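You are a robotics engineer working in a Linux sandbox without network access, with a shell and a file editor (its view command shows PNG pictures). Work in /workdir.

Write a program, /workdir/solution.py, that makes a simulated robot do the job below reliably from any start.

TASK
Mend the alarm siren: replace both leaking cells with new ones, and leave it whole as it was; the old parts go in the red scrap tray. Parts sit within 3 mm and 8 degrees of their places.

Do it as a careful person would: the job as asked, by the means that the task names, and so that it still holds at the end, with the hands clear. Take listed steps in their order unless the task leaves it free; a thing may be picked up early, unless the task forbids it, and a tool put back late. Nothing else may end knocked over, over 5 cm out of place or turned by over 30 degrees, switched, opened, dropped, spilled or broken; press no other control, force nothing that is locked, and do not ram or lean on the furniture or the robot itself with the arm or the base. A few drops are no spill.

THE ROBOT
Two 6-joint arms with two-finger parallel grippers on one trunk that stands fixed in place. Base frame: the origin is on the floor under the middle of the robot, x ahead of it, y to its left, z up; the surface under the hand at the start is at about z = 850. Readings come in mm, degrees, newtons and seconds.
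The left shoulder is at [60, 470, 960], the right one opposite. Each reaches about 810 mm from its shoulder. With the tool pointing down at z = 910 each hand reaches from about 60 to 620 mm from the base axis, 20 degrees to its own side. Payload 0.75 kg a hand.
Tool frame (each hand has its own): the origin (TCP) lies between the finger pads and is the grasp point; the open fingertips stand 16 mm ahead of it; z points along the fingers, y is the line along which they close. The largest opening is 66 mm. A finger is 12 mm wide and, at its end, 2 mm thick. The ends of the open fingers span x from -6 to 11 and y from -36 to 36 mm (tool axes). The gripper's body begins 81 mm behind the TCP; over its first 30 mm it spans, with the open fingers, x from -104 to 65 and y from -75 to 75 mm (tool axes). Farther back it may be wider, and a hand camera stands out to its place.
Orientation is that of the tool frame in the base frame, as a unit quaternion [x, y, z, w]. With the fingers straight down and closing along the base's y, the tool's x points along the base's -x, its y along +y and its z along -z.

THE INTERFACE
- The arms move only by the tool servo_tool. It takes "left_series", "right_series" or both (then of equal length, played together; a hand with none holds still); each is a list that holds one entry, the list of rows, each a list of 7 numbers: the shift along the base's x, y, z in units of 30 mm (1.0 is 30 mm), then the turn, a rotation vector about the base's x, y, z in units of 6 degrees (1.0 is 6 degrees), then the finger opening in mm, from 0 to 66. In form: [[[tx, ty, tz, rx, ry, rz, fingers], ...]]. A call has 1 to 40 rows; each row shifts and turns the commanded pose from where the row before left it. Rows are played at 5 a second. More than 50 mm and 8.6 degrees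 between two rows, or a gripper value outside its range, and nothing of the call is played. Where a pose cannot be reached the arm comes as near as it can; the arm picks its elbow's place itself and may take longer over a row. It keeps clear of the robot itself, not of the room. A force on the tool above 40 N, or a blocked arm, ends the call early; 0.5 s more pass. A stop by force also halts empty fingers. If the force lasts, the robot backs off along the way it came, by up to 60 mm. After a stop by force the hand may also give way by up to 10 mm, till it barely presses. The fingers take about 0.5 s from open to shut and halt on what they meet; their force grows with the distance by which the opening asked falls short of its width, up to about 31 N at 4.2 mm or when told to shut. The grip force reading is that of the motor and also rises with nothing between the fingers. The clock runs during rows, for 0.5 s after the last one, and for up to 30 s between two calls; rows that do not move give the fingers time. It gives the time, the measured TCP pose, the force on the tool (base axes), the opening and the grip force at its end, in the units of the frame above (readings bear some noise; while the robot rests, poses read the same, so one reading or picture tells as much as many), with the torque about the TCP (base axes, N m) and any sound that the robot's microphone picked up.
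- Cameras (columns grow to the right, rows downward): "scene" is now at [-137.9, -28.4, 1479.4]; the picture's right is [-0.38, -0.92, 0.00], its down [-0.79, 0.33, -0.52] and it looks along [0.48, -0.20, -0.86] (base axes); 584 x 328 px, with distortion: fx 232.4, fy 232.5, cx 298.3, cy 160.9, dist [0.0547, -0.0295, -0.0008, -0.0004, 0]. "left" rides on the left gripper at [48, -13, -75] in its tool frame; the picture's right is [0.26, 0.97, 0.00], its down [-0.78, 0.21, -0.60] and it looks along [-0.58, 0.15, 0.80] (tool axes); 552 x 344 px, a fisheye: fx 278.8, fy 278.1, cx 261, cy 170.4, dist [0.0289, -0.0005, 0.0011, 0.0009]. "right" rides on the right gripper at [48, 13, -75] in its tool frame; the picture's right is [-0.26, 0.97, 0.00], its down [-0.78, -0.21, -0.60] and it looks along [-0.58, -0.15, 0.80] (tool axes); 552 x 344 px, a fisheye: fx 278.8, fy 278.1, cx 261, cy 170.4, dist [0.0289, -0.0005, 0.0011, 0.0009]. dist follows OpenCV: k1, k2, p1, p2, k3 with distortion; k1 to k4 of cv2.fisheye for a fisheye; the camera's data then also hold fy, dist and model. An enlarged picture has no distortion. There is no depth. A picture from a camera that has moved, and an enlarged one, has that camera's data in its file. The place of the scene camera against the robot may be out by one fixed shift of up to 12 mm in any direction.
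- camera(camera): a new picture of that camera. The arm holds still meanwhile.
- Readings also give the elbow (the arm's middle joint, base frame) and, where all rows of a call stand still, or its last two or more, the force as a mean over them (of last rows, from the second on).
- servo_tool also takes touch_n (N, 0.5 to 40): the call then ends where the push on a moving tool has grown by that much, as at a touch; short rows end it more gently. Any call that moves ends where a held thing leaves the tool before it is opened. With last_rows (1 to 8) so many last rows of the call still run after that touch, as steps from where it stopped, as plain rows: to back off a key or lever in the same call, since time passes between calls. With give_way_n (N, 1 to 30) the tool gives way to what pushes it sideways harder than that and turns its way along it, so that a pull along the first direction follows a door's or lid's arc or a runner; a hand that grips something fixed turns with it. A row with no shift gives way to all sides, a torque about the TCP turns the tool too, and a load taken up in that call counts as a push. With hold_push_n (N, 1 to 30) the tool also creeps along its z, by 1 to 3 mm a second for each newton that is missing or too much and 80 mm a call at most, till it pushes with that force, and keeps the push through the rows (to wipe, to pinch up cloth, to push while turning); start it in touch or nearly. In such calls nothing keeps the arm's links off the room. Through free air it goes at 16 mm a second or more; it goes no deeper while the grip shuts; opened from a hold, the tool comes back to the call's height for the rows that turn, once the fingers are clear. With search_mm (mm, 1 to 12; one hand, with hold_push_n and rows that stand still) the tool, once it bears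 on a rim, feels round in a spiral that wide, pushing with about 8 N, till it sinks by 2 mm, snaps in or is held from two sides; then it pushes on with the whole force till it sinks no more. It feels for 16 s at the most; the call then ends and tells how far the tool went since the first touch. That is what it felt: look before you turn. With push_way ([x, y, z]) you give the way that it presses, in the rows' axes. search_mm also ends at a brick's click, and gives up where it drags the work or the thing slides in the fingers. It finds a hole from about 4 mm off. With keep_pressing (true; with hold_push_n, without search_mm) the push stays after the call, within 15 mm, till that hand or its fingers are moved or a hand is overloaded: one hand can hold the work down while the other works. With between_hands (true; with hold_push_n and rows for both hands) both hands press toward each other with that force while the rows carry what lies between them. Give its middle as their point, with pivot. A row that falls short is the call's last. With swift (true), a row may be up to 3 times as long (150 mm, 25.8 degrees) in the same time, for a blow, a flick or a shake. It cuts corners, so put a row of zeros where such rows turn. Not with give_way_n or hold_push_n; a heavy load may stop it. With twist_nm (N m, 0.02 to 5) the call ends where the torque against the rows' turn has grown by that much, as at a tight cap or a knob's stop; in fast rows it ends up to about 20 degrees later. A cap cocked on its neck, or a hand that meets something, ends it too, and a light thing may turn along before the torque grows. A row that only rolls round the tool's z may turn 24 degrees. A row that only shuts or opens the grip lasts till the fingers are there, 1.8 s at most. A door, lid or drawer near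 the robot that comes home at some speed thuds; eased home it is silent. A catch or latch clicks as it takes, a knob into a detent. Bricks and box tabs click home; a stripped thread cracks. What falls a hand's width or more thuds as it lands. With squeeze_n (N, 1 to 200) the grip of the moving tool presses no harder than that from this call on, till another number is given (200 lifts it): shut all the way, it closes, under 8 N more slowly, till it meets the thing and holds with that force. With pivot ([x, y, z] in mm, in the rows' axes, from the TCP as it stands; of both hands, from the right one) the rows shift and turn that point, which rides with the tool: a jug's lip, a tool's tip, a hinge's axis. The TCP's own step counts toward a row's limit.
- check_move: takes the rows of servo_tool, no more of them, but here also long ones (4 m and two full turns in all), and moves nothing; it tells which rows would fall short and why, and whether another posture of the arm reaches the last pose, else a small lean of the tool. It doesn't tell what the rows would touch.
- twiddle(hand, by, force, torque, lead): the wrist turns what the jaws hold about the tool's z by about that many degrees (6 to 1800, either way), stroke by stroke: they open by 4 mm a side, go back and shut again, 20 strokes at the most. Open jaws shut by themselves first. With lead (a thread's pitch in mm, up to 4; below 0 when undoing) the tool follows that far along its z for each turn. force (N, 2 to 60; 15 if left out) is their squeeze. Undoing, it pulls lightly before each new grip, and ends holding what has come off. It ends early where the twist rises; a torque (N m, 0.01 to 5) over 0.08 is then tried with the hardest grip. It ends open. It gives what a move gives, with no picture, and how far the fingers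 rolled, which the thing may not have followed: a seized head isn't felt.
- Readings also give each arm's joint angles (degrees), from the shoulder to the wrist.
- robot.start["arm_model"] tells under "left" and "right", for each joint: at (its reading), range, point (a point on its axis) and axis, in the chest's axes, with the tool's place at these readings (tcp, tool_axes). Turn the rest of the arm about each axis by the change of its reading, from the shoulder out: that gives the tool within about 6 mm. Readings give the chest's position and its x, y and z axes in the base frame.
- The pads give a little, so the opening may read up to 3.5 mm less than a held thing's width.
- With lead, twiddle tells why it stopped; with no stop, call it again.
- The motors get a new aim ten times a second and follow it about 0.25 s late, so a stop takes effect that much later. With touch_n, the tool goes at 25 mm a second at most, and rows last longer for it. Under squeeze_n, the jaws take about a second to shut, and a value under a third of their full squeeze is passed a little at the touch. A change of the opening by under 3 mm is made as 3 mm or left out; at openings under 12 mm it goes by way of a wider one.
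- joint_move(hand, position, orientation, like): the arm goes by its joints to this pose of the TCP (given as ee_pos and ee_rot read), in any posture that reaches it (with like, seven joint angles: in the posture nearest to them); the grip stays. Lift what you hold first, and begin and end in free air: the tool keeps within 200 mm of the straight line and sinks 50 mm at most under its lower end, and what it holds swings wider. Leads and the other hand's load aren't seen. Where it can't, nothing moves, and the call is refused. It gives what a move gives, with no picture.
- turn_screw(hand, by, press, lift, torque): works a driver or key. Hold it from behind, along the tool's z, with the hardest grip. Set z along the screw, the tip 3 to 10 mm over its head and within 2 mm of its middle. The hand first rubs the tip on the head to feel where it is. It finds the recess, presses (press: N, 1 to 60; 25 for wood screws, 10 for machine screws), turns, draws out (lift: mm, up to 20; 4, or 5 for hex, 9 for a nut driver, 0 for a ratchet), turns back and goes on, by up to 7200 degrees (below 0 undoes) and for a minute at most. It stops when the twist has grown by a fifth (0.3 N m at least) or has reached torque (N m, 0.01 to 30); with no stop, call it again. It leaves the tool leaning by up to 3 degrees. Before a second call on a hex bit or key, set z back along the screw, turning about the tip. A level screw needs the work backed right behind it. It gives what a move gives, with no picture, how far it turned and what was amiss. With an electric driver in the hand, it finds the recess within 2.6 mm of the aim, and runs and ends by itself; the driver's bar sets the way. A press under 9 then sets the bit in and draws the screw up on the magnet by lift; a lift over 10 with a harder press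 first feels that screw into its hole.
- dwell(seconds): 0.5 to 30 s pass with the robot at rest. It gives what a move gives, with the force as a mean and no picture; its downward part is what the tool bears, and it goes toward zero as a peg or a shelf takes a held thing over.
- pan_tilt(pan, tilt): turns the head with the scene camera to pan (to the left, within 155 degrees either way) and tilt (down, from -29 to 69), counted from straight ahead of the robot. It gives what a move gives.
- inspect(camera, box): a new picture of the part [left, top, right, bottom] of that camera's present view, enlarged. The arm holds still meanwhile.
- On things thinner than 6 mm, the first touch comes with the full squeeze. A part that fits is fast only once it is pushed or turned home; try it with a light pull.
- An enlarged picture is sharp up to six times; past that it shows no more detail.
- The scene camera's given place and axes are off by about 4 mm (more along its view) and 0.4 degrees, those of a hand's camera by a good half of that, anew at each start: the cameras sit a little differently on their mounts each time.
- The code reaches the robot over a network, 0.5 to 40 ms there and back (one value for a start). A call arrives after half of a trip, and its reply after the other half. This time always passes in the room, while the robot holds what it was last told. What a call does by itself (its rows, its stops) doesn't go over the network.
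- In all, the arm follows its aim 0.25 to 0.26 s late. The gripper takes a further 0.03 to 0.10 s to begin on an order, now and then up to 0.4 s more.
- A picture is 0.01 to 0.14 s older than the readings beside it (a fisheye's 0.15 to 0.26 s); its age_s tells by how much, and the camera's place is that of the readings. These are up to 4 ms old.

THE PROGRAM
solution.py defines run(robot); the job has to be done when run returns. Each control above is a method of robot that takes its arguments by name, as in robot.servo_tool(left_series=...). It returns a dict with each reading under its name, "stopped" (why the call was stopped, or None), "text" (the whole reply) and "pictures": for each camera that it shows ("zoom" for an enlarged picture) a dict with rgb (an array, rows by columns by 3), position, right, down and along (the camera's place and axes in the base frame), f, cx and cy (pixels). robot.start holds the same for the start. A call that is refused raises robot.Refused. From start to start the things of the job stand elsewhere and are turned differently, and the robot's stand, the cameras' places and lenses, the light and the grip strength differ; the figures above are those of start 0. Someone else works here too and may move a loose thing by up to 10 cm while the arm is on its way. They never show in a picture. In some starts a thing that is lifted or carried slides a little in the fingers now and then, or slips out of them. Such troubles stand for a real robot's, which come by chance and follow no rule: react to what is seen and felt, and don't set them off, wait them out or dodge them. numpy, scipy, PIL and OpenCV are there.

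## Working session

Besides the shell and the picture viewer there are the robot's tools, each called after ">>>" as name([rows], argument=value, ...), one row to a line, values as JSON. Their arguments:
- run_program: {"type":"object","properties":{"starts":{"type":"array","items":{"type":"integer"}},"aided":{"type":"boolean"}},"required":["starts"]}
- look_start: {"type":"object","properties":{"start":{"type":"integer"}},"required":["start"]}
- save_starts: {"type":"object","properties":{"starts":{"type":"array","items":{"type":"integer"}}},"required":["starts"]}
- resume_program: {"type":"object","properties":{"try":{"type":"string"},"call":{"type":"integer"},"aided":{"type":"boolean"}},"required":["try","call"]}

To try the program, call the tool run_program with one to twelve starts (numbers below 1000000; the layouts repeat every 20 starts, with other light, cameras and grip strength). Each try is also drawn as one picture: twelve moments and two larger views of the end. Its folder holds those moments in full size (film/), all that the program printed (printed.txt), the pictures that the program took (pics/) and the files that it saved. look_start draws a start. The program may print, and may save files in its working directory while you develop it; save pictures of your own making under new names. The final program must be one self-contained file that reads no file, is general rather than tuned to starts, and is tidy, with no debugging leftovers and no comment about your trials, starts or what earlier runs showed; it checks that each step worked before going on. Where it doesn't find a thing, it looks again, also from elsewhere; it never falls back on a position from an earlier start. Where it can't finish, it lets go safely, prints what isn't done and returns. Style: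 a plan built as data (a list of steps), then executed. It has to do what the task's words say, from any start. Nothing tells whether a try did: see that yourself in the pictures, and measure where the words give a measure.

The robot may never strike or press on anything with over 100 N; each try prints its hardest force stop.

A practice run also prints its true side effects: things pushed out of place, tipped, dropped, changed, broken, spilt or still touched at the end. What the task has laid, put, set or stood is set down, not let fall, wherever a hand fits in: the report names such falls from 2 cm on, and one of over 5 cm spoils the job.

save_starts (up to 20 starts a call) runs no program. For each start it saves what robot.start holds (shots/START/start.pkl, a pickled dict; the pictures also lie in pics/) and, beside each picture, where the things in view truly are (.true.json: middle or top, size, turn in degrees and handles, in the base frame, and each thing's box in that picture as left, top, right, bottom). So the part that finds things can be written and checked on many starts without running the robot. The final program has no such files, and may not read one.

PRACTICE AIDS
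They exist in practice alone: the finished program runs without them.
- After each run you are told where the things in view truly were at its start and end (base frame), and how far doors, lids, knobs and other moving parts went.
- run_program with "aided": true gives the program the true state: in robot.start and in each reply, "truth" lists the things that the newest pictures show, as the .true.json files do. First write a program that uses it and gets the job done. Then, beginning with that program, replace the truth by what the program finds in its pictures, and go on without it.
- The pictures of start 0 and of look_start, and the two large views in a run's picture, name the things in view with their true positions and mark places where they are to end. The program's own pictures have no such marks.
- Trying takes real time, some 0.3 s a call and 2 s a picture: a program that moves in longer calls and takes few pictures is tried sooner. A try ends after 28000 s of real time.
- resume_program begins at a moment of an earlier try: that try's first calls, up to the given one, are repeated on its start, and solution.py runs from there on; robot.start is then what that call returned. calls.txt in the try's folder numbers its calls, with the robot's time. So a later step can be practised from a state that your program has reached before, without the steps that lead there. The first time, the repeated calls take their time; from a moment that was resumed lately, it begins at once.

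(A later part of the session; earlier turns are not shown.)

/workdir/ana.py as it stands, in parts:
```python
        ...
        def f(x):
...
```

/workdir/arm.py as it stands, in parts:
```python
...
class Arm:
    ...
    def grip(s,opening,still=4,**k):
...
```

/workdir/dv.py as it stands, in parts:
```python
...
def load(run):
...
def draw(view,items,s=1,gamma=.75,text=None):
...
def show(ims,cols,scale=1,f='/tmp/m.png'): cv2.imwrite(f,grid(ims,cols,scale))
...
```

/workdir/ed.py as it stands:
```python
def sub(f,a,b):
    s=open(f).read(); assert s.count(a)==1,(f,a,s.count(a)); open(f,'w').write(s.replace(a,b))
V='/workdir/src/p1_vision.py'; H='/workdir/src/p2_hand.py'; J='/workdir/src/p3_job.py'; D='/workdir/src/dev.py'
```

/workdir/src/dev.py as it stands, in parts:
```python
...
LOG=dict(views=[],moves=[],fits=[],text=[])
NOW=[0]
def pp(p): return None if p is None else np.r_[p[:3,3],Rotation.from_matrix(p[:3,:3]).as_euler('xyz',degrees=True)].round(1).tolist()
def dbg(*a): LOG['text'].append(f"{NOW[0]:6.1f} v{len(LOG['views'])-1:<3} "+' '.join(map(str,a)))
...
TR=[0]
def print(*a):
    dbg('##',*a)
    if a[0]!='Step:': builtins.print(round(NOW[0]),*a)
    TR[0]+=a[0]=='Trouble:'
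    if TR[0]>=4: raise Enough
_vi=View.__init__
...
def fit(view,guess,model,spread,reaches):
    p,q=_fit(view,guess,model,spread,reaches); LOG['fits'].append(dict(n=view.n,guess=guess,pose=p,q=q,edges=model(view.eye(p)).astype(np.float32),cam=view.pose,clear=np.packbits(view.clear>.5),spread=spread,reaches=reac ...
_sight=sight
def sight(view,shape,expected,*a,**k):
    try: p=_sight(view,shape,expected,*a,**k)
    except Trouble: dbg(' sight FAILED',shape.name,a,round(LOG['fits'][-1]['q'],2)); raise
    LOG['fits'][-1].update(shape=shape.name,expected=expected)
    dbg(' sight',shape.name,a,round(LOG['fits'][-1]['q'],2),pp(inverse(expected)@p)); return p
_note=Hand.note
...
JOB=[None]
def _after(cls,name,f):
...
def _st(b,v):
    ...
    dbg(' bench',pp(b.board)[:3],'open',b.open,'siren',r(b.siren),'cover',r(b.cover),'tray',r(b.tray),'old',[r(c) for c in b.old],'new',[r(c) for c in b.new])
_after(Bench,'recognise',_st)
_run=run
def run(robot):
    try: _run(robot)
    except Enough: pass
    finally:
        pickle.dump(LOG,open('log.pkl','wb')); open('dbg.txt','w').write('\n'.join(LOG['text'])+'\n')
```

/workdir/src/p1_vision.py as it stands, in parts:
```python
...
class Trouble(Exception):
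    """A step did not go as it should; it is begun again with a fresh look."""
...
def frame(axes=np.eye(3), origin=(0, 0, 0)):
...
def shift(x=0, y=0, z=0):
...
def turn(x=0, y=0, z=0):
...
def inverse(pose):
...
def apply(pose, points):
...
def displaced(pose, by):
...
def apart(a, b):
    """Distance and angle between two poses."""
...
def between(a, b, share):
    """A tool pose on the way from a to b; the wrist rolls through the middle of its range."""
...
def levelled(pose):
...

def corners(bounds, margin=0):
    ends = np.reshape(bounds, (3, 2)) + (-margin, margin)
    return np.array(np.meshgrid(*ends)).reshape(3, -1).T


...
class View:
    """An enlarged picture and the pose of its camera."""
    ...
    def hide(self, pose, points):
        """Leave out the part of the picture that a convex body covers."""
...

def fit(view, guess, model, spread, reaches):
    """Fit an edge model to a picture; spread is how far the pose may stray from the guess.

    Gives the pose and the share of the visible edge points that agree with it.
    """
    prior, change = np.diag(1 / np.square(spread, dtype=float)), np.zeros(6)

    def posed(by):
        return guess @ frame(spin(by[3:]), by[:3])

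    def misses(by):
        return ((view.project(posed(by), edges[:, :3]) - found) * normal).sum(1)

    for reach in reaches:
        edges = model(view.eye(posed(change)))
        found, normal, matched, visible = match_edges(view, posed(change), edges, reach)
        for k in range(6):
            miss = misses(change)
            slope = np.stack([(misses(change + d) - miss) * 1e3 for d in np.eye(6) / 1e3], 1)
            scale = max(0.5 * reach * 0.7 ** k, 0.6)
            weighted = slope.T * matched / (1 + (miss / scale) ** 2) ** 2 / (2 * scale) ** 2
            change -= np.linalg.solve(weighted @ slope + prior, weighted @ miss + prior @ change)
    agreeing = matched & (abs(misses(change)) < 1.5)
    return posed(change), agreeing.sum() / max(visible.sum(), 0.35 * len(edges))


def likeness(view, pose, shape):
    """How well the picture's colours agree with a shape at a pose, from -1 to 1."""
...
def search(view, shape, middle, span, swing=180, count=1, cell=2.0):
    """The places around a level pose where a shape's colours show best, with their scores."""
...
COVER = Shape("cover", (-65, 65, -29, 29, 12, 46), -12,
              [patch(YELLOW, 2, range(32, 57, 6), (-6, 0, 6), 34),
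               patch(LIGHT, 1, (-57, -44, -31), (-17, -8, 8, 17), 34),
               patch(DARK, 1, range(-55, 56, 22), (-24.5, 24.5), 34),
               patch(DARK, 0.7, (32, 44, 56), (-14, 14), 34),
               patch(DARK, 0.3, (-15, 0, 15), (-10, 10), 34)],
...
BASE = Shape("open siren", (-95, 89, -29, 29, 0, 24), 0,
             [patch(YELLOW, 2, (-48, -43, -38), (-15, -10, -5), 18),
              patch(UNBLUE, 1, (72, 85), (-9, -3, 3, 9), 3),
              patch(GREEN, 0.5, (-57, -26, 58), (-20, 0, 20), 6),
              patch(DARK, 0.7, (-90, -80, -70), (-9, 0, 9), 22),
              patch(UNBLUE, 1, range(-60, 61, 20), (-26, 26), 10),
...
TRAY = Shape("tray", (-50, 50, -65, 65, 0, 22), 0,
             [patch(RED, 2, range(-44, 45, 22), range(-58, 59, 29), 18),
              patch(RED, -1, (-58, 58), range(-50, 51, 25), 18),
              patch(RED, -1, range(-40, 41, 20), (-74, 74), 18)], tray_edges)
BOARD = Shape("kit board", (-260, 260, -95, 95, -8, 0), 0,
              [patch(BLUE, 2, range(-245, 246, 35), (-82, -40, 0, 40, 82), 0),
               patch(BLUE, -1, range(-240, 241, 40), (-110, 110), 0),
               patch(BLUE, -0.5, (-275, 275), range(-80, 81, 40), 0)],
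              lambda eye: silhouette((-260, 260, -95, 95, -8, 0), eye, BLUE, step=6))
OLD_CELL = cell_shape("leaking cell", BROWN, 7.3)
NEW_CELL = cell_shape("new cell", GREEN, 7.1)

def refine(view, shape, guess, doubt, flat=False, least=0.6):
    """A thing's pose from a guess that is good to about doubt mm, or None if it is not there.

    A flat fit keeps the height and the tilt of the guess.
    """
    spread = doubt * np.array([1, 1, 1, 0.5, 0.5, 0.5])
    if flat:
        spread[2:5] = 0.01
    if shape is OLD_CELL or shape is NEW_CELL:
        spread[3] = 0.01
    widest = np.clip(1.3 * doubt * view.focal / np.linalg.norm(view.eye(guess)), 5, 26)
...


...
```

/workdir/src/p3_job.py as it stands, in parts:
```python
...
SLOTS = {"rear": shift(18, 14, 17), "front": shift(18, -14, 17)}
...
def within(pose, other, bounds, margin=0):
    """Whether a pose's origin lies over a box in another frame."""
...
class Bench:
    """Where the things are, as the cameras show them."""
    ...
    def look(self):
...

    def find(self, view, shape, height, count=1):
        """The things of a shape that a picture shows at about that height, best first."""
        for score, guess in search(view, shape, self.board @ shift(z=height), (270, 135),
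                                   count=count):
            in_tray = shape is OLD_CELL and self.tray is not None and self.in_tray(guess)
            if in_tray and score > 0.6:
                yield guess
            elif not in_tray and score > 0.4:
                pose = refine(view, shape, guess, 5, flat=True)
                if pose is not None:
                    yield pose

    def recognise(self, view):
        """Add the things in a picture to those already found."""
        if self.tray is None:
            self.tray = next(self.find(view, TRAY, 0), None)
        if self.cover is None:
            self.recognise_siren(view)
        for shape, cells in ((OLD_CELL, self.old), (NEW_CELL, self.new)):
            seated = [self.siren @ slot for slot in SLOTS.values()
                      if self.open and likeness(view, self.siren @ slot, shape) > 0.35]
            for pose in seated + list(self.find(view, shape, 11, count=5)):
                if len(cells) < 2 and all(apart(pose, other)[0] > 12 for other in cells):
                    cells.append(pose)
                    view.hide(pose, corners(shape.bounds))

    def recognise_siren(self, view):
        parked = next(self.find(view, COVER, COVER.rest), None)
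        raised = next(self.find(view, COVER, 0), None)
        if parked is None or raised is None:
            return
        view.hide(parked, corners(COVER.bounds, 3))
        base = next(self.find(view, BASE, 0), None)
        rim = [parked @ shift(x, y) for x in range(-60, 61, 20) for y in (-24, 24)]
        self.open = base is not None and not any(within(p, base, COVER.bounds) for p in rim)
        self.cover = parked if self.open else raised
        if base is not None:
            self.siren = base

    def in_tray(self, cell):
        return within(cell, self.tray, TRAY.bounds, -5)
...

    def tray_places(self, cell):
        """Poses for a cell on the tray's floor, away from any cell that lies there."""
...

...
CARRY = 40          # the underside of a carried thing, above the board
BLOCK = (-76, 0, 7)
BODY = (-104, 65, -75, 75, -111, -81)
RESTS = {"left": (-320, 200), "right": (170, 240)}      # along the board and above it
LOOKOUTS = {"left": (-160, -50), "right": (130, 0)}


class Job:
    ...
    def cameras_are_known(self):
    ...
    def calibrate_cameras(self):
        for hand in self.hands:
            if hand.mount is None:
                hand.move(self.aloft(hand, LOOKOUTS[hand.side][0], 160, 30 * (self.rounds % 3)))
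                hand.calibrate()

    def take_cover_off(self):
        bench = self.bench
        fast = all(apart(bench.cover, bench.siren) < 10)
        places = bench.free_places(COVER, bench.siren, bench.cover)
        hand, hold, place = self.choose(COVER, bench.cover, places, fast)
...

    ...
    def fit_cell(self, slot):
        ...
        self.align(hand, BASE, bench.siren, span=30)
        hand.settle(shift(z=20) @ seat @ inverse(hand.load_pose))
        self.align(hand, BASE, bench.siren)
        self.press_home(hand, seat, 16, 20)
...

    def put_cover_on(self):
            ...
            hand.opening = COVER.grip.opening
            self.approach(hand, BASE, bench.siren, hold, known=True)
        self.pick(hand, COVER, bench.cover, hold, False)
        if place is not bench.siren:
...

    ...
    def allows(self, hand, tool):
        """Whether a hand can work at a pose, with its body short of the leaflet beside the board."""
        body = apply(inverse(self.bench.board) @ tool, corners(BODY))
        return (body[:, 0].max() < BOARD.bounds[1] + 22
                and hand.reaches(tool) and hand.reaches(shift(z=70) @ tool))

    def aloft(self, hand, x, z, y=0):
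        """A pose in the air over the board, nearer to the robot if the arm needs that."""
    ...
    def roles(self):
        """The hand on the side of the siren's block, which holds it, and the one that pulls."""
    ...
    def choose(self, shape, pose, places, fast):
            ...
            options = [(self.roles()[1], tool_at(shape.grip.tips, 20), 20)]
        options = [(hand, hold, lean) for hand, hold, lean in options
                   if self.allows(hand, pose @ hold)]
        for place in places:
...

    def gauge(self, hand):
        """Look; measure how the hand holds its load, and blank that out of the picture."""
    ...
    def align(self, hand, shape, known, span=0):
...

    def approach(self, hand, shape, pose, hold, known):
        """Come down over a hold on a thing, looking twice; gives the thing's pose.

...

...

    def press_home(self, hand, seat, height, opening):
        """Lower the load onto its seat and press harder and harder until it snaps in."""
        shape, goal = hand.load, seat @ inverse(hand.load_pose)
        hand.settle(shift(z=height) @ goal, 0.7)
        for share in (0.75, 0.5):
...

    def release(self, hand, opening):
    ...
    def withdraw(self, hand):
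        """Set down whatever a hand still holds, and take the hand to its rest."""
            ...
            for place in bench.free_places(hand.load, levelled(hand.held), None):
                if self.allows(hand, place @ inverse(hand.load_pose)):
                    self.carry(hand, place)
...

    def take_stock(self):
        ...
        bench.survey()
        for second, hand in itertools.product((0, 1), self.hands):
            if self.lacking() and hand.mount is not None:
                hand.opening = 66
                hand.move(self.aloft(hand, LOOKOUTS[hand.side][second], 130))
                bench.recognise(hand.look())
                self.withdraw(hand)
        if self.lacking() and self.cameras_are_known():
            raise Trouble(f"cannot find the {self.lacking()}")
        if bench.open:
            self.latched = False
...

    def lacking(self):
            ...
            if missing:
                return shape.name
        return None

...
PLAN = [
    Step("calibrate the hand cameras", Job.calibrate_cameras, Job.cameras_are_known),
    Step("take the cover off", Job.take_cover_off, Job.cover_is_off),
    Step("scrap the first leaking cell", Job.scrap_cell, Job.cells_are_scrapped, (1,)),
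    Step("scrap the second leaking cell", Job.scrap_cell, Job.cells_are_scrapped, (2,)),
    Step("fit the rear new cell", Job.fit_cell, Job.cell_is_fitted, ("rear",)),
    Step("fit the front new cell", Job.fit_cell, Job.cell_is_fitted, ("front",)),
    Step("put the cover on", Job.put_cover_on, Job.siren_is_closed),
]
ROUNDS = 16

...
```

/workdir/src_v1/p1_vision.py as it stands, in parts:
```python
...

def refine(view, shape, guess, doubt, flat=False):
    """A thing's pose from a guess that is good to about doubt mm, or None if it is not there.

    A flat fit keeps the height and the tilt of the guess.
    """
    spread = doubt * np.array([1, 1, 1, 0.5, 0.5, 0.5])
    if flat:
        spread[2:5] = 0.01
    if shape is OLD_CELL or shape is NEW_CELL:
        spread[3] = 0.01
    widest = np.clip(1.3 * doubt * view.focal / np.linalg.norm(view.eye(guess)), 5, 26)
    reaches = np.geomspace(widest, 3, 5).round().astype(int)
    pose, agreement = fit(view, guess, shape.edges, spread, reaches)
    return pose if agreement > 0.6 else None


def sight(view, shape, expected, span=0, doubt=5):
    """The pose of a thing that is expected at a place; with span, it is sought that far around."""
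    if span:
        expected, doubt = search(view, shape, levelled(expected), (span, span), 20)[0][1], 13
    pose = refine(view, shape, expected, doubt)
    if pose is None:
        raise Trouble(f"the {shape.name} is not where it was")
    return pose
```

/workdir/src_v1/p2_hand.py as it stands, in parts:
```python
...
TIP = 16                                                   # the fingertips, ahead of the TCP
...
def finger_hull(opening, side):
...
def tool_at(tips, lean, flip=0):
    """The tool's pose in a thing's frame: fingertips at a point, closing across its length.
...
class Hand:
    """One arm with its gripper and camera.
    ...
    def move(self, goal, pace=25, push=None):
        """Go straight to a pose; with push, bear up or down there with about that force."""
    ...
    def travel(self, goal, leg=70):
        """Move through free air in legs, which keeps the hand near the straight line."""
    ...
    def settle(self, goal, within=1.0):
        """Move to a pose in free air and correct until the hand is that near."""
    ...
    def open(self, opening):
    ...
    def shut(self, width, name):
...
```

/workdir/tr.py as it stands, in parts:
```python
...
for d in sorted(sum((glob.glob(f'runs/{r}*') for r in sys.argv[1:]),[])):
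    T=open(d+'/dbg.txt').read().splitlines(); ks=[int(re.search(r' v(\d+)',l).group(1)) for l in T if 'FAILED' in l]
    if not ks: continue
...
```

View /tmp/m.png

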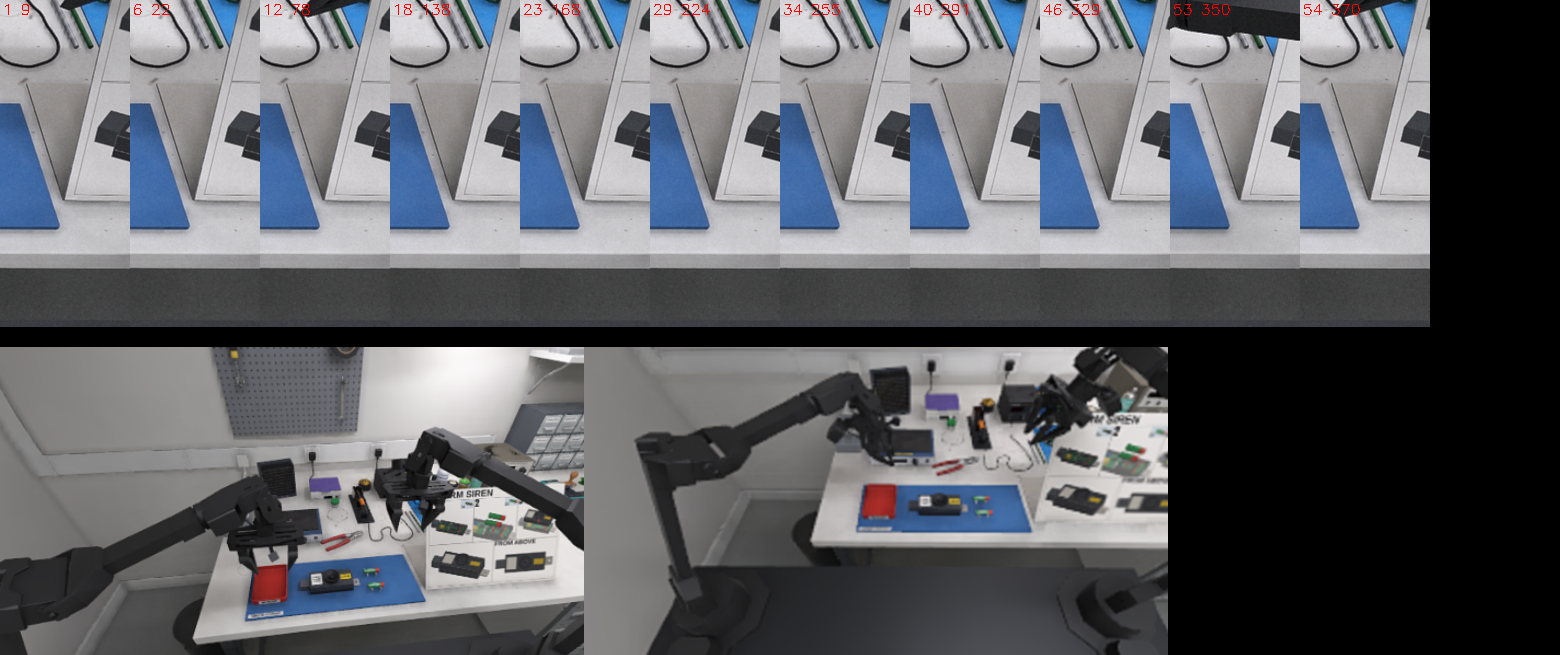

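```bash
cd /workdir && cp -r src src_v2 && python - <<'E'
from ed import *
sub(V,'''def corners(bounds, margin=0):''','''def unpitched(pose, point):
    """A pose turned about one of its points until its x axis is level."""
    roll = np.degrees(np.arctan2(pose[2, 1], pose[2, 2]))
    return levelled(pose @ shift(*point)) @ turn(x=roll) @ inverse(shift(*point))


def corners(bounds, margin=0):''')
s=open(V).read(); s=s[:s.index('def refine(')]+'''def refine(view, shape, guess, doubt, flat=False):
    """Fit a thing from a guess that is good to about doubt mm; flat keeps height and tilt."""
    spread = doubt * np.array([1, 1, 1, 0.5, 0.5, 0.5])
    if flat:
        spread[2:5] = 0.01
    if shape is OLD_CELL or shape is NEW_CELL:
        spread[3] = 0.01
    widest = np.clip(1.3 * doubt * view.focal / np.linalg.norm(view.eye(guess)), 5, 26)
    return fit(view, guess, shape.edges, spread, np.geomspace(widest, 3, 5).round().astype(int))


def refine_tumbled(view, shape, guess):
    """Fit a loose thing, which after a fall may lie tipped and on top of others."""
    face = shift(z=shape.patches[0][2][0, 2])
    eye = view.eye(guess @ face)
    tilts = [(0, 0), (0, 18), (0, -18)] + [(25, 0), (-25, 0)] * (shape is COVER)
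    fits = []
    for height, tilt in itertools.product((0, 14, -12, 28), tilts):
        moved = shift(*eye * height / eye[2]) @ turn(*tilt)
        fits.append(refine(view, shape, guess @ face @ moved @ inverse(face), 13))
        if fits[-1].agreement > 0.85:
            break
    return max(fits, key=lambda found: found.agreement)


def sight(view, shape, expected, span=0, doubt=5, flat=False, least=0.6):
    """The pose of a thing that is expected at a place; with span, it is sought that far around."""
    if span:
        expected, doubt = search(view, shape, levelled(expected), (span, span), 20)[0][1], 13
    if span and shape.grip:
        found = refine_tumbled(view, shape, expected)
    else:
        found = refine(view, shape, expected, doubt, flat)
    if found.agreement < least:
        raise Trouble(f"the {shape.name} is not where it was")
    return found.pose
'''; open(V,'w').write(s)
sub(V,'''def fit(view, guess, model, spread, reaches):
    """Fit an edge model to a picture; spread is how far the pose may stray from the guess.

    Gives the pose and the share of the visible edge points that agree with it.
    """''','''# A fitted pose, and the share of the visible edge points that agree with it.
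Fit = namedtuple("Fit", "pose agreement")


def fit(view, guess, model, spread, reaches):
    """Fit an edge model to a picture; spread is how far the pose may stray from the guess."""''')
sub(V,'''    return posed(change), agreeing.sum() / max(visible.sum(), 0.35 * len(edges))''','''    return Fit(posed(change), agreeing.sum() / max(visible.sum(), 0.35 * len(edges)))''')
sub(D,'''spread=spread,reaches=reaches)); return p,q''','''spread=spread,reaches=reaches)); return Fit(p,q)''')

s=open(J).read(); a=s.index('    def find(self, view'); b=s.index('    def tray_places')
s=s[:a]+'''    def find(self, view, shape, height, count=1):
        """The things of a shape that lie level at about that height, best first."""
        for score, guess in search(view, shape, self.board @ shift(z=height), (270, 135),
                                   count=count):
            if shape is OLD_CELL and self.tray is not None and self.in_tray(guess):
                if score > 0.6:     # the red tray swallows the edges of the red end
                    yield guess
            elif score > 0.4:
                pose, agreement = refine(view, shape, guess, 5, flat=True)
                if agreement > 0.6:
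                    yield pose

    def find_tumbled(self, view, shape, height, count=1):
        """The thing of a shape that a close picture shows best, however it lies, or None."""
        guesses = search(view, shape, self.board @ shift(z=height), (270, 135), count=count)
        fits = [refine_tumbled(view, shape, guess) for score, guess in guesses if score > 0.2]
        best = max(fits, key=lambda found: found.agreement, default=None)
        return best.pose if best and best.agreement > 0.55 else None

    def recognise(self, view):
        """Add the things in a picture to those already found."""
        if self.tray is None:
            self.tray = next(self.find(view, TRAY, 0), None)
        if self.cover is None:
            self.recognise_siren(view)
        for shape, cells in ((OLD_CELL, self.old), (NEW_CELL, self.new)):
            seated = [self.siren @ slot for slot in SLOTS.values()
                      if self.open and likeness(view, self.siren @ slot, shape) > 0.35]
            for pose in seated + list(self.find(view, shape, 11, count=5)):
                if len(cells) < 2 and all(apart(pose, other)[0] > 12 for other in cells):
                    cells.append(pose)
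                    view.hide(pose, corners(shape.bounds))

    def recognise_siren(self, view):
        parked = next(self.find(view, COVER, COVER.rest), None)
        raised = next(self.find(view, COVER, 0), None)
        if parked is None or raised is None:
            return
        view.hide(parked, corners(COVER.bounds, 3))
        base = next(self.find(view, BASE, 0), None)
        rim = [parked @ shift(x, y) for x in range(-60, 61, 20) for y in (-29, 29)]
        self.open = base is not None and not any(within(p, base, BASE.bounds, 5) for p in rim)
        self.cover = parked if self.open else raised
        if base is not None:
            self.siren = base

    def recognise_tumbled(self, view, shape):
        """Seek one missing thing in a picture from a hand."""
        if shape is COVER:
            self.cover = self.find_tumbled(view, COVER, 0)
        elif shape is TRAY:
            self.tray = next(self.find(view, TRAY, 0), None)
        else:
            cells = self.old if shape is OLD_CELL else self.new
            for cell in cells:
                view.hide(cell, corners(shape.bounds))
            cell = self.find_tumbled(view, shape, 16, count=5)
            if cell is not None and all(apart(cell, other)[0] > 9 for other in cells):
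                cells.append(cell)

    def in_tray(self, cell):
        return within(cell, self.tray, TRAY.bounds, -5)

    def slot_of(self, cell):
        for name, slot in SLOTS.items():
            if self.open and all(apart(cell, self.siren @ slot) < (6, 12)):
                return name
        return None

'''+s[b:]; open(J,'w').write(s)
sub(J,'''BODY = (-104, 65, -75, 75, -111, -81)
RESTS = {"left": (-320, 200), "right": (170, 240)}      # along the board and above it
LOOKOUTS = {"left": (-160, -50), "right": (130, 0)}
''','''BODY = (-104, 65, -75, 75, -160, -81)
LEANS = (0, 28)     # beyond these the gripper's body comes too near the bench
RESTS = {"left": (-320, 200), "right": (130, 240)}      # along the board and above it
LOOKOUTS = {"left": (-160, -90, -230), "right": (0, 90, -70)}
''')
sub(J,'''        fast = all(apart(bench.cover, bench.siren) < 10)
''','''        fast = all(apart(bench.cover, bench.siren) < 3.5)
''')
sub(J,'''                hand.move(self.aloft(hand, LOOKOUTS[hand.side][0], 160, 30 * (self.rounds % 3)))
''','''                x = -160 if hand is self.left else 90
                hand.move(self.aloft(hand, x, 160, 30 * (self.rounds % 3)))
''')
sub(J,'''        """Whether a hand can work at a pose, with its body short of the leaflet beside the board."""
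        body = apply(inverse(self.bench.board) @ tool, corners(BODY))
        return (body[:, 0].max() < BOARD.bounds[1] + 22''','''        """Whether a hand can work at a pose and stay short of the leaflet beside the board."""
        body = apply(inverse(self.bench.board) @ tool, corners(BODY))
        return (body[:, 0].max() < BOARD.bounds[1]''')
sub(J,'''        options = [(hand, hold, lean) for hand, hold, lean in options
                   if self.allows(hand, pose @ hold)]''','''        pose = unpitched(pose, shape.grip.tips)
        options = [(hand, hold, lean) for hand, hold, lean in options
                   if self.allows(hand, pose @ hold)]''')
s=open(J).read(); a=s.index('    def approach('); b=s.index('    def press_home')
s=s[:a]+'''    def hover(self, hand, pose, hold):
        """Go to where the hand's camera shows a thing: over its middle, or as near as it gets."""
        over_middle = shift(z=76) @ pose @ frame(hold[:3, :3]) @ shift(12, 0, -TIP)
        over_hold = shift(z=60) @ pose @ hold
        vantages = (between(over_middle, over_hold, share) for share in np.arange(0, 1, 0.1))
        hand.rise(self.bench.board[2, 3] + 80)
        hand.move(next(filter(hand.reaches, vantages), over_hold))

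    def approach_known(self, hand, shape, known, goal):
        """Come down toward a goal, correcting the hand twice by a thing of known place."""
        self.hover(hand, known, inverse(known) @ goal)
        for span in (45, 0):
            self.align(hand, shape, known, span)
            hand.settle(shift(z=24) @ goal, 1.5)

    def approach_loose(self, hand, shape, pose, hold):
        """Come down toward a loose thing, looking twice; gives its pose."""
        self.hover(hand, levelled(pose), hold)
        for span in (26, 0):
            pose = sight(hand.look(), shape, pose, span, least=0.5)
            hand.settle(unpitched(pose, shape.grip.tips) @ shift(z=24) @ hold, 1.5)
        return pose

    def steady(self, hand, shape, known):
        """Grip the siren's block and bear down on it."""
        hold = self.bench.siren @ tool_at(BLOCK, 30, 180)
        hand.opening = 50
        self.approach_known(hand, shape, known, shift(z=10) @ hold)
        hand.settle(hold, 2)
        hand.shut(28, "siren")
        hand.move(hand.pose, push=-8)

    def pick(self, hand, shape, pose, hold, fast):
        """Take a thing up; one that is fast in the siren is pulled while the other hand holds."""
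        bench, holder = self.bench, self.roles()[0]
        hand.opening = shape.grip.opening
        if fast:
            mark, known = (BASE, bench.siren) if bench.open else (COVER, bench.cover)
            self.steady(holder, mark, known)
            self.approach_known(hand, mark, known, pose @ hold)
        else:
            pose = self.approach_loose(hand, shape, pose, hold)
        self.descend(hand, unpitched(pose, shape.grip.tips), hold)
        hand.shut(shape.grip.width, shape.name)
        load_pose = inverse(hand.pose) @ pose
        if fast:
            self.pull(hand, shape)
        if shape is COVER:
            self.latched = False
        hand.load, hand.load_pose = shape, load_pose
        self.lift(hand)
        if fast:
            self.withdraw(holder)
        self.gauge(hand)

    def descend(self, hand, pose, hold):
        """Lower the open fingers around a thing, no farther than they go freely."""
        hand.settle(pose @ shift(z=14) @ hold)
        for height in (9, 4, 0):
            goal = pose @ shift(z=height) @ hold
            hand.move(goal)
            if hand.pose[2, 3] - goal[2, 3] > 5:
                break

    def pull(self, hand, shape):
        start = hand.pose
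        for force in range(4, 33, 2):
            hand.move(shift(z=1) @ start, push=force)
            if hand.pose[2, 3] - start[2, 3] > 3:
                return
        raise Trouble(f"the {shape.name} does not come loose")

    def placing(self, hand, place):
        """The tool's pose that brings its load to a place, tipped if it hangs too far askew."""
        tool = place @ inverse(hand.load_pose)
        lean = np.degrees(np.arcsin(tool[2, 0]))
        excess = lean - np.clip(lean, *LEANS)
        rise = hand.load.bounds[1] * abs(np.sin(np.radians(excess)))
        return displaced(place, np.r_[0, 0, rise, -excess * tool[:3, 1]]) @ inverse(hand.load_pose)

    def raised(self, hand, tool):
        """A pose of the tool, shifted so that its load is at carrying height."""
        lowest = apply(tool @ hand.load_pose, corners(hand.load.bounds))[:, 2].min()
        return shift(z=self.bench.board[2, 3] + CARRY - lowest) @ tool

    def lift(self, hand):
        hand.rise(self.raised(hand, hand.pose)[2, 3])

    def carry(self, hand, place, back=0):
        """Bring the load over a place, or short of it on the camera's side for a better view."""
        self.lift(hand)
        goal = self.raised(hand, self.placing(hand, place))
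        hand.travel(levelled(goal) @ shift(x=back) @ inverse(levelled(goal)) @ goal)

    def lay(self, hand, place):
        goal = self.placing(hand, place)
        hand.settle(shift(z=14) @ goal, 2)
        hand.move(shift(z=-1) @ goal, pace=4, push=-2)
        self.release(hand, hand.load.grip.opening)

'''+s[b:]; open(J,'w').write(s)
sub(J,'''        shape, goal = hand.load, seat @ inverse(hand.load_pose)
''','''        shape, goal = hand.load, self.placing(hand, seat)
        if apart(goal @ hand.load_pose, seat)[1] > 2:
            raise Trouble(f"the {shape.name} hangs askew in the hand")
''')
sub(J,'''        hand.settle(shift(z=20) @ seat @ inverse(hand.load_pose))
''','''        hand.settle(shift(z=20) @ self.placing(hand, seat))
''')
sub(J,'''            self.approach(hand, BASE, bench.siren, hold, known=True)
''','''            self.approach_known(hand, BASE, bench.siren, bench.siren @ hold)
''')
sub(J,'''                if self.allows(hand, place @ inverse(hand.load_pose)):''','''                if self.allows(hand, self.placing(hand, place)):''')
sub(J,'''        for second, hand in itertools.product((0, 1), self.hands):
            if self.lacking() and hand.mount is not None:
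                hand.opening = 66
                hand.move(self.aloft(hand, LOOKOUTS[hand.side][second], 130))
                bench.recognise(hand.look())
                self.withdraw(hand)
        if self.lacking() and self.cameras_are_known():
            raise Trouble(f"cannot find the {self.lacking()}")
''','''        if not self.cameras_are_known():
            return
        for number, hand in itertools.product(range(3), self.hands[::-1]):
            if self.lacking():
                hand.opening = 66
                y = (0, 30, -30)[self.rounds % 3]
                hand.move(self.aloft(hand, LOOKOUTS[hand.side][number], 120, y))
                bench.recognise_tumbled(hand.look(), self.lacking())
                self.withdraw(hand)
        if self.lacking():
            raise Trouble(f"cannot find the {self.lacking().name}")
''')
sub(J,'''                return shape.name
''','''                return shape
''')
sub(J,'ROUNDS = 16','ROUNDS = 26')
# dev
sub(D,'''    if a[0]!='Step:': builtins.print(round(NOW[0]),*a)
    TR[0]+=a[0]=='Trouble:'
    if TR[0]>=4: raise Enough''','''    if a[0]!='Step:' and not DROPS: builtins.print(round(NOW[0]),*a)
    TR[0]+=a[0]=='Trouble:' and 'slipped' not in str(a[1])
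    if TR[0]>=(6 if DROPS else 4): raise Enough''')
sub(D,'''_after(Bench,'recognise',_st)
''','''_after(Bench,'recognise',_st)
_after(Bench,'recognise_tumbled',lambda b,v,sh:(dbg(' tumbled',sh.name,pp(inverse(b.board)@(b.cover if sh is COVER else ([np.eye(4)]+(b.old if sh is OLD_CELL else b.new))[-1])) if b.cover is not None else None),_st(b,v)))
DROPS=0
PLANNED=dict(n=None,done=set(),go=False)
_lift=Job.lift; _pick=Job.pick
def pick(s,hand,shape,*a):
    key=(shape.name,len(s.fitted),sum(map(s.bench.in_tray,s.bench.old)))
    PLANNED['n']=None
    if DROPS and key not in PLANNED['done'] and RNG[0].random()<DROPS: PLANNED.update(n=int(RNG[0].choice([0,1,1,1,2,2,2,3])),key=key)
    return _pick(s,hand,shape,*a)
Job.pick=pick
RNG=[None]
_play=Hand.play
def play(s,aims,rest=2):
    if s.load and len(aims)>1 and PLANNED['n'] is not None:
        PLANNED['n']-=1
        if PLANNED['n']<0: PLANNED.update(n=None,go=s.gap+7); PLANNED['done'].add(PLANNED['key'])
    return _play(s,aims,rest)
Hand.play=play
class Clumsy:
    def __init__(s,r): s.r=r
    def __getattr__(s,k): return getattr(s.r,k)
    def servo_tool(s,**k):
        if not PLANNED['go']: return s.r.servo_tool(**k)
        (name,(rows,)),=k.items(); at=int(RNG[0].integers(0,len(rows)-1))
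        rows=[list(r[:6])+[min(66,PLANNED['go']) if i>=at else r[6]] for i,r in enumerate(rows)]; PLANNED['go']=False
        dbg('## DROP row',at,'of',len(rows)); s.r.servo_tool(**{name:[rows]})
        h=JOB[0].hands[name[0]=='r']; h.opening=66
        r=s.r.servo_tool(**{name:[[[0]*6+[rows[-1][6]]]*2]}); r=dict(r); r[h.side+'_finger_gap']=0; h.opening=rows[-1][6]; return r
''')
sub(D,'''    try: _run(robot)
''','''    RNG[0]=np.random.default_rng(int(robot.start['pictures']['scene']['rgb'].sum())%100000)
    try: _run(Clumsy(robot))
''')
sub(D,'''    except Trouble: dbg(' sight FAILED',shape.name,a,round(LOG['fits'][-1]['q'],2)); raise''','''    except Trouble: dbg(' sight FAILED',shape.name,a,round(max(f['q'] for f in LOG['fits'][n0:]),2)); raise''')
sub(D,'''    try: p=_sight(view,shape,expected,*a,**k)''','''    n0=len(LOG['fits'])
    try: p=_sight(view,shape,expected,*a,**k)''')
sub(D,'''    dbg(' sight',shape.name,a,round(LOG['fits'][-1]['q'],2),''','''    dbg(' sight',shape.name,a,round(max(f['q'] for f in LOG['fits'][n0:]),2),''')
sub(D,'''_sight=sight
''','''_rt=refine_tumbled
def refine_tumbled(*a):
    n0=len(LOG['fits']); r=_rt(*a); LOG['fits'][n0:]=[max(LOG['fits'][n0:],key=lambda f:f['q'])]; return r
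_sight=sight
''')
E
cat > mk.sh <<'E'
#!/bin/sh
cd /workdir
if [ "$1" = final ]; then cat src/p1_vision.py src/p2_hand.py src/p3_job.py > solution.py; else cat src/p1_vision.py src/p2_hand.py src/p3_job.py src/dev.py > solution.py; [ -n "$1" ] && sed -i "s/^DROPS=0/DROPS=$1/" solution.py; fi
python -c "import ast;ast.parse(open('solution.py').read())" && wc -l solution.py; python -m pyflakes solution.py 2>/dev/null | head
E
./mk.sh 0.7
cat > u12.py <<'E'
from dv import *
import t3
exec(open('/workdir/src/p2_hand.py').read()); exec(open('/workdir/src/p3_job.py').read())
L=load('017_start29'); b=Bench(None); b.board=[f['pose'] for f in L['fits'] if f['n']==1][0]; ims=[]
for n in(13,17,22):
    v=View(L['views'][n]['pic']); l=L['views'][n]
    if 'cam' in l:
        v.pose=l['cam']; [v.hide(l['pose'],finger_hull(l['gap'],s)) for s in(-1,1)]
    t=time.time(); p=b.find_tumbled(v,COVER,0); print(n,l.get('side'),p is not None and pp(inverse(b.board)@p),time.time()-t)
    ims.append(draw(v,[(p,COVER.edges)] if p is not None else []))
show(ims,3,.8)
E
python u12.py
```

```text
1296 solution.py
13 None [-55.5, 0.3, -0.0, 2.7, -9.9, -92.8] 0.37024974822998047
17 right [-14.8, 33.3, 1.5, -24.6, 0.5, 0.4] 0.1296224594116211
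22 right [-14.8, 33.4, 1.4, -24.6, 0.4, 0.3] 0.12255048751831055
```

View /tmp/m.png

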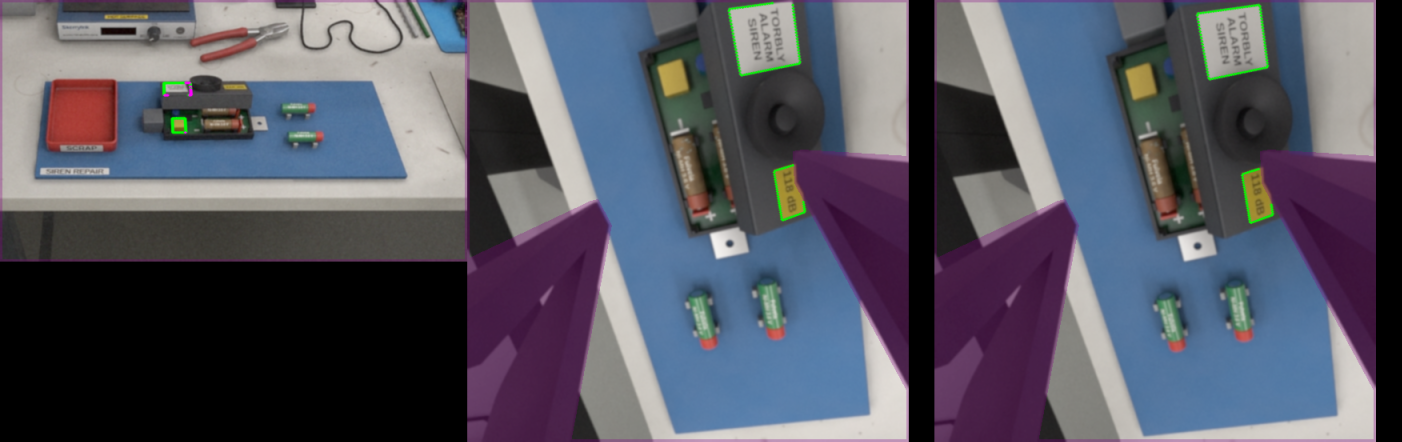

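```bash
cd /workdir && python - <<'E'
from ed import *
sub(J,'''    def find_tumbled(self, view, shape, height, count=1):''','''    def find_tumbled(self, view, shape, height, least):''')
sub(J,'''(270, 135), count=count)
        fits''','''(270, 135), count=5)
        fits''')
sub(J,'''best.agreement > 0.55 else''','''best.agreement > least else''')
sub(J,'''self.find_tumbled(view, COVER, 0)''','''self.find_tumbled(view, COVER, 0, 0.8)''')
sub(J,'''self.find_tumbled(view, shape, 16, count=5)''','''self.find_tumbled(view, shape, 16, 0.55)''')
E
./mk.sh 0.7
cat > rep.py <<'E'
"""short account of runs: rep.py RUN"""
import sys,glob,re
for d in sorted(glob.glob(f'runs/{sys.argv[1]}*')):
    T=open(d+'/dbg.txt').read().splitlines(); o=[]
    for l in T:
        m=re.match(r'\s*([\d.]+) v(\d+)\s+(.*)',l); x=m.group(3); v=m.group(2)
        if x.startswith('## Step:'): o.append(x[9:].replace('calibrate the hand cameras','cal').replace('take the cover off','OFF').replace('scrap the first leaking cell','S1').replace('scrap the second leaking cell','S2').replace('fit the rear new cell','F1').replace('fit the front new cell','F2').replace('put the cover on','ON')+f'@{v}')
        elif 'DROP' in x: o.append('drop')
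        elif x.startswith('## Trouble') and 'slipped' not in x: o.append(f'[{v}: {x[12:75]}]')
        elif x.startswith('## ') and 'Trouble' not in x: o.append(x[3:16])
        elif x.startswith('tumbled'): o.append('t')
    print(d[5:],T[-1].split()[0],' '.join(o))
E
```

```text
1296 solution.py
```

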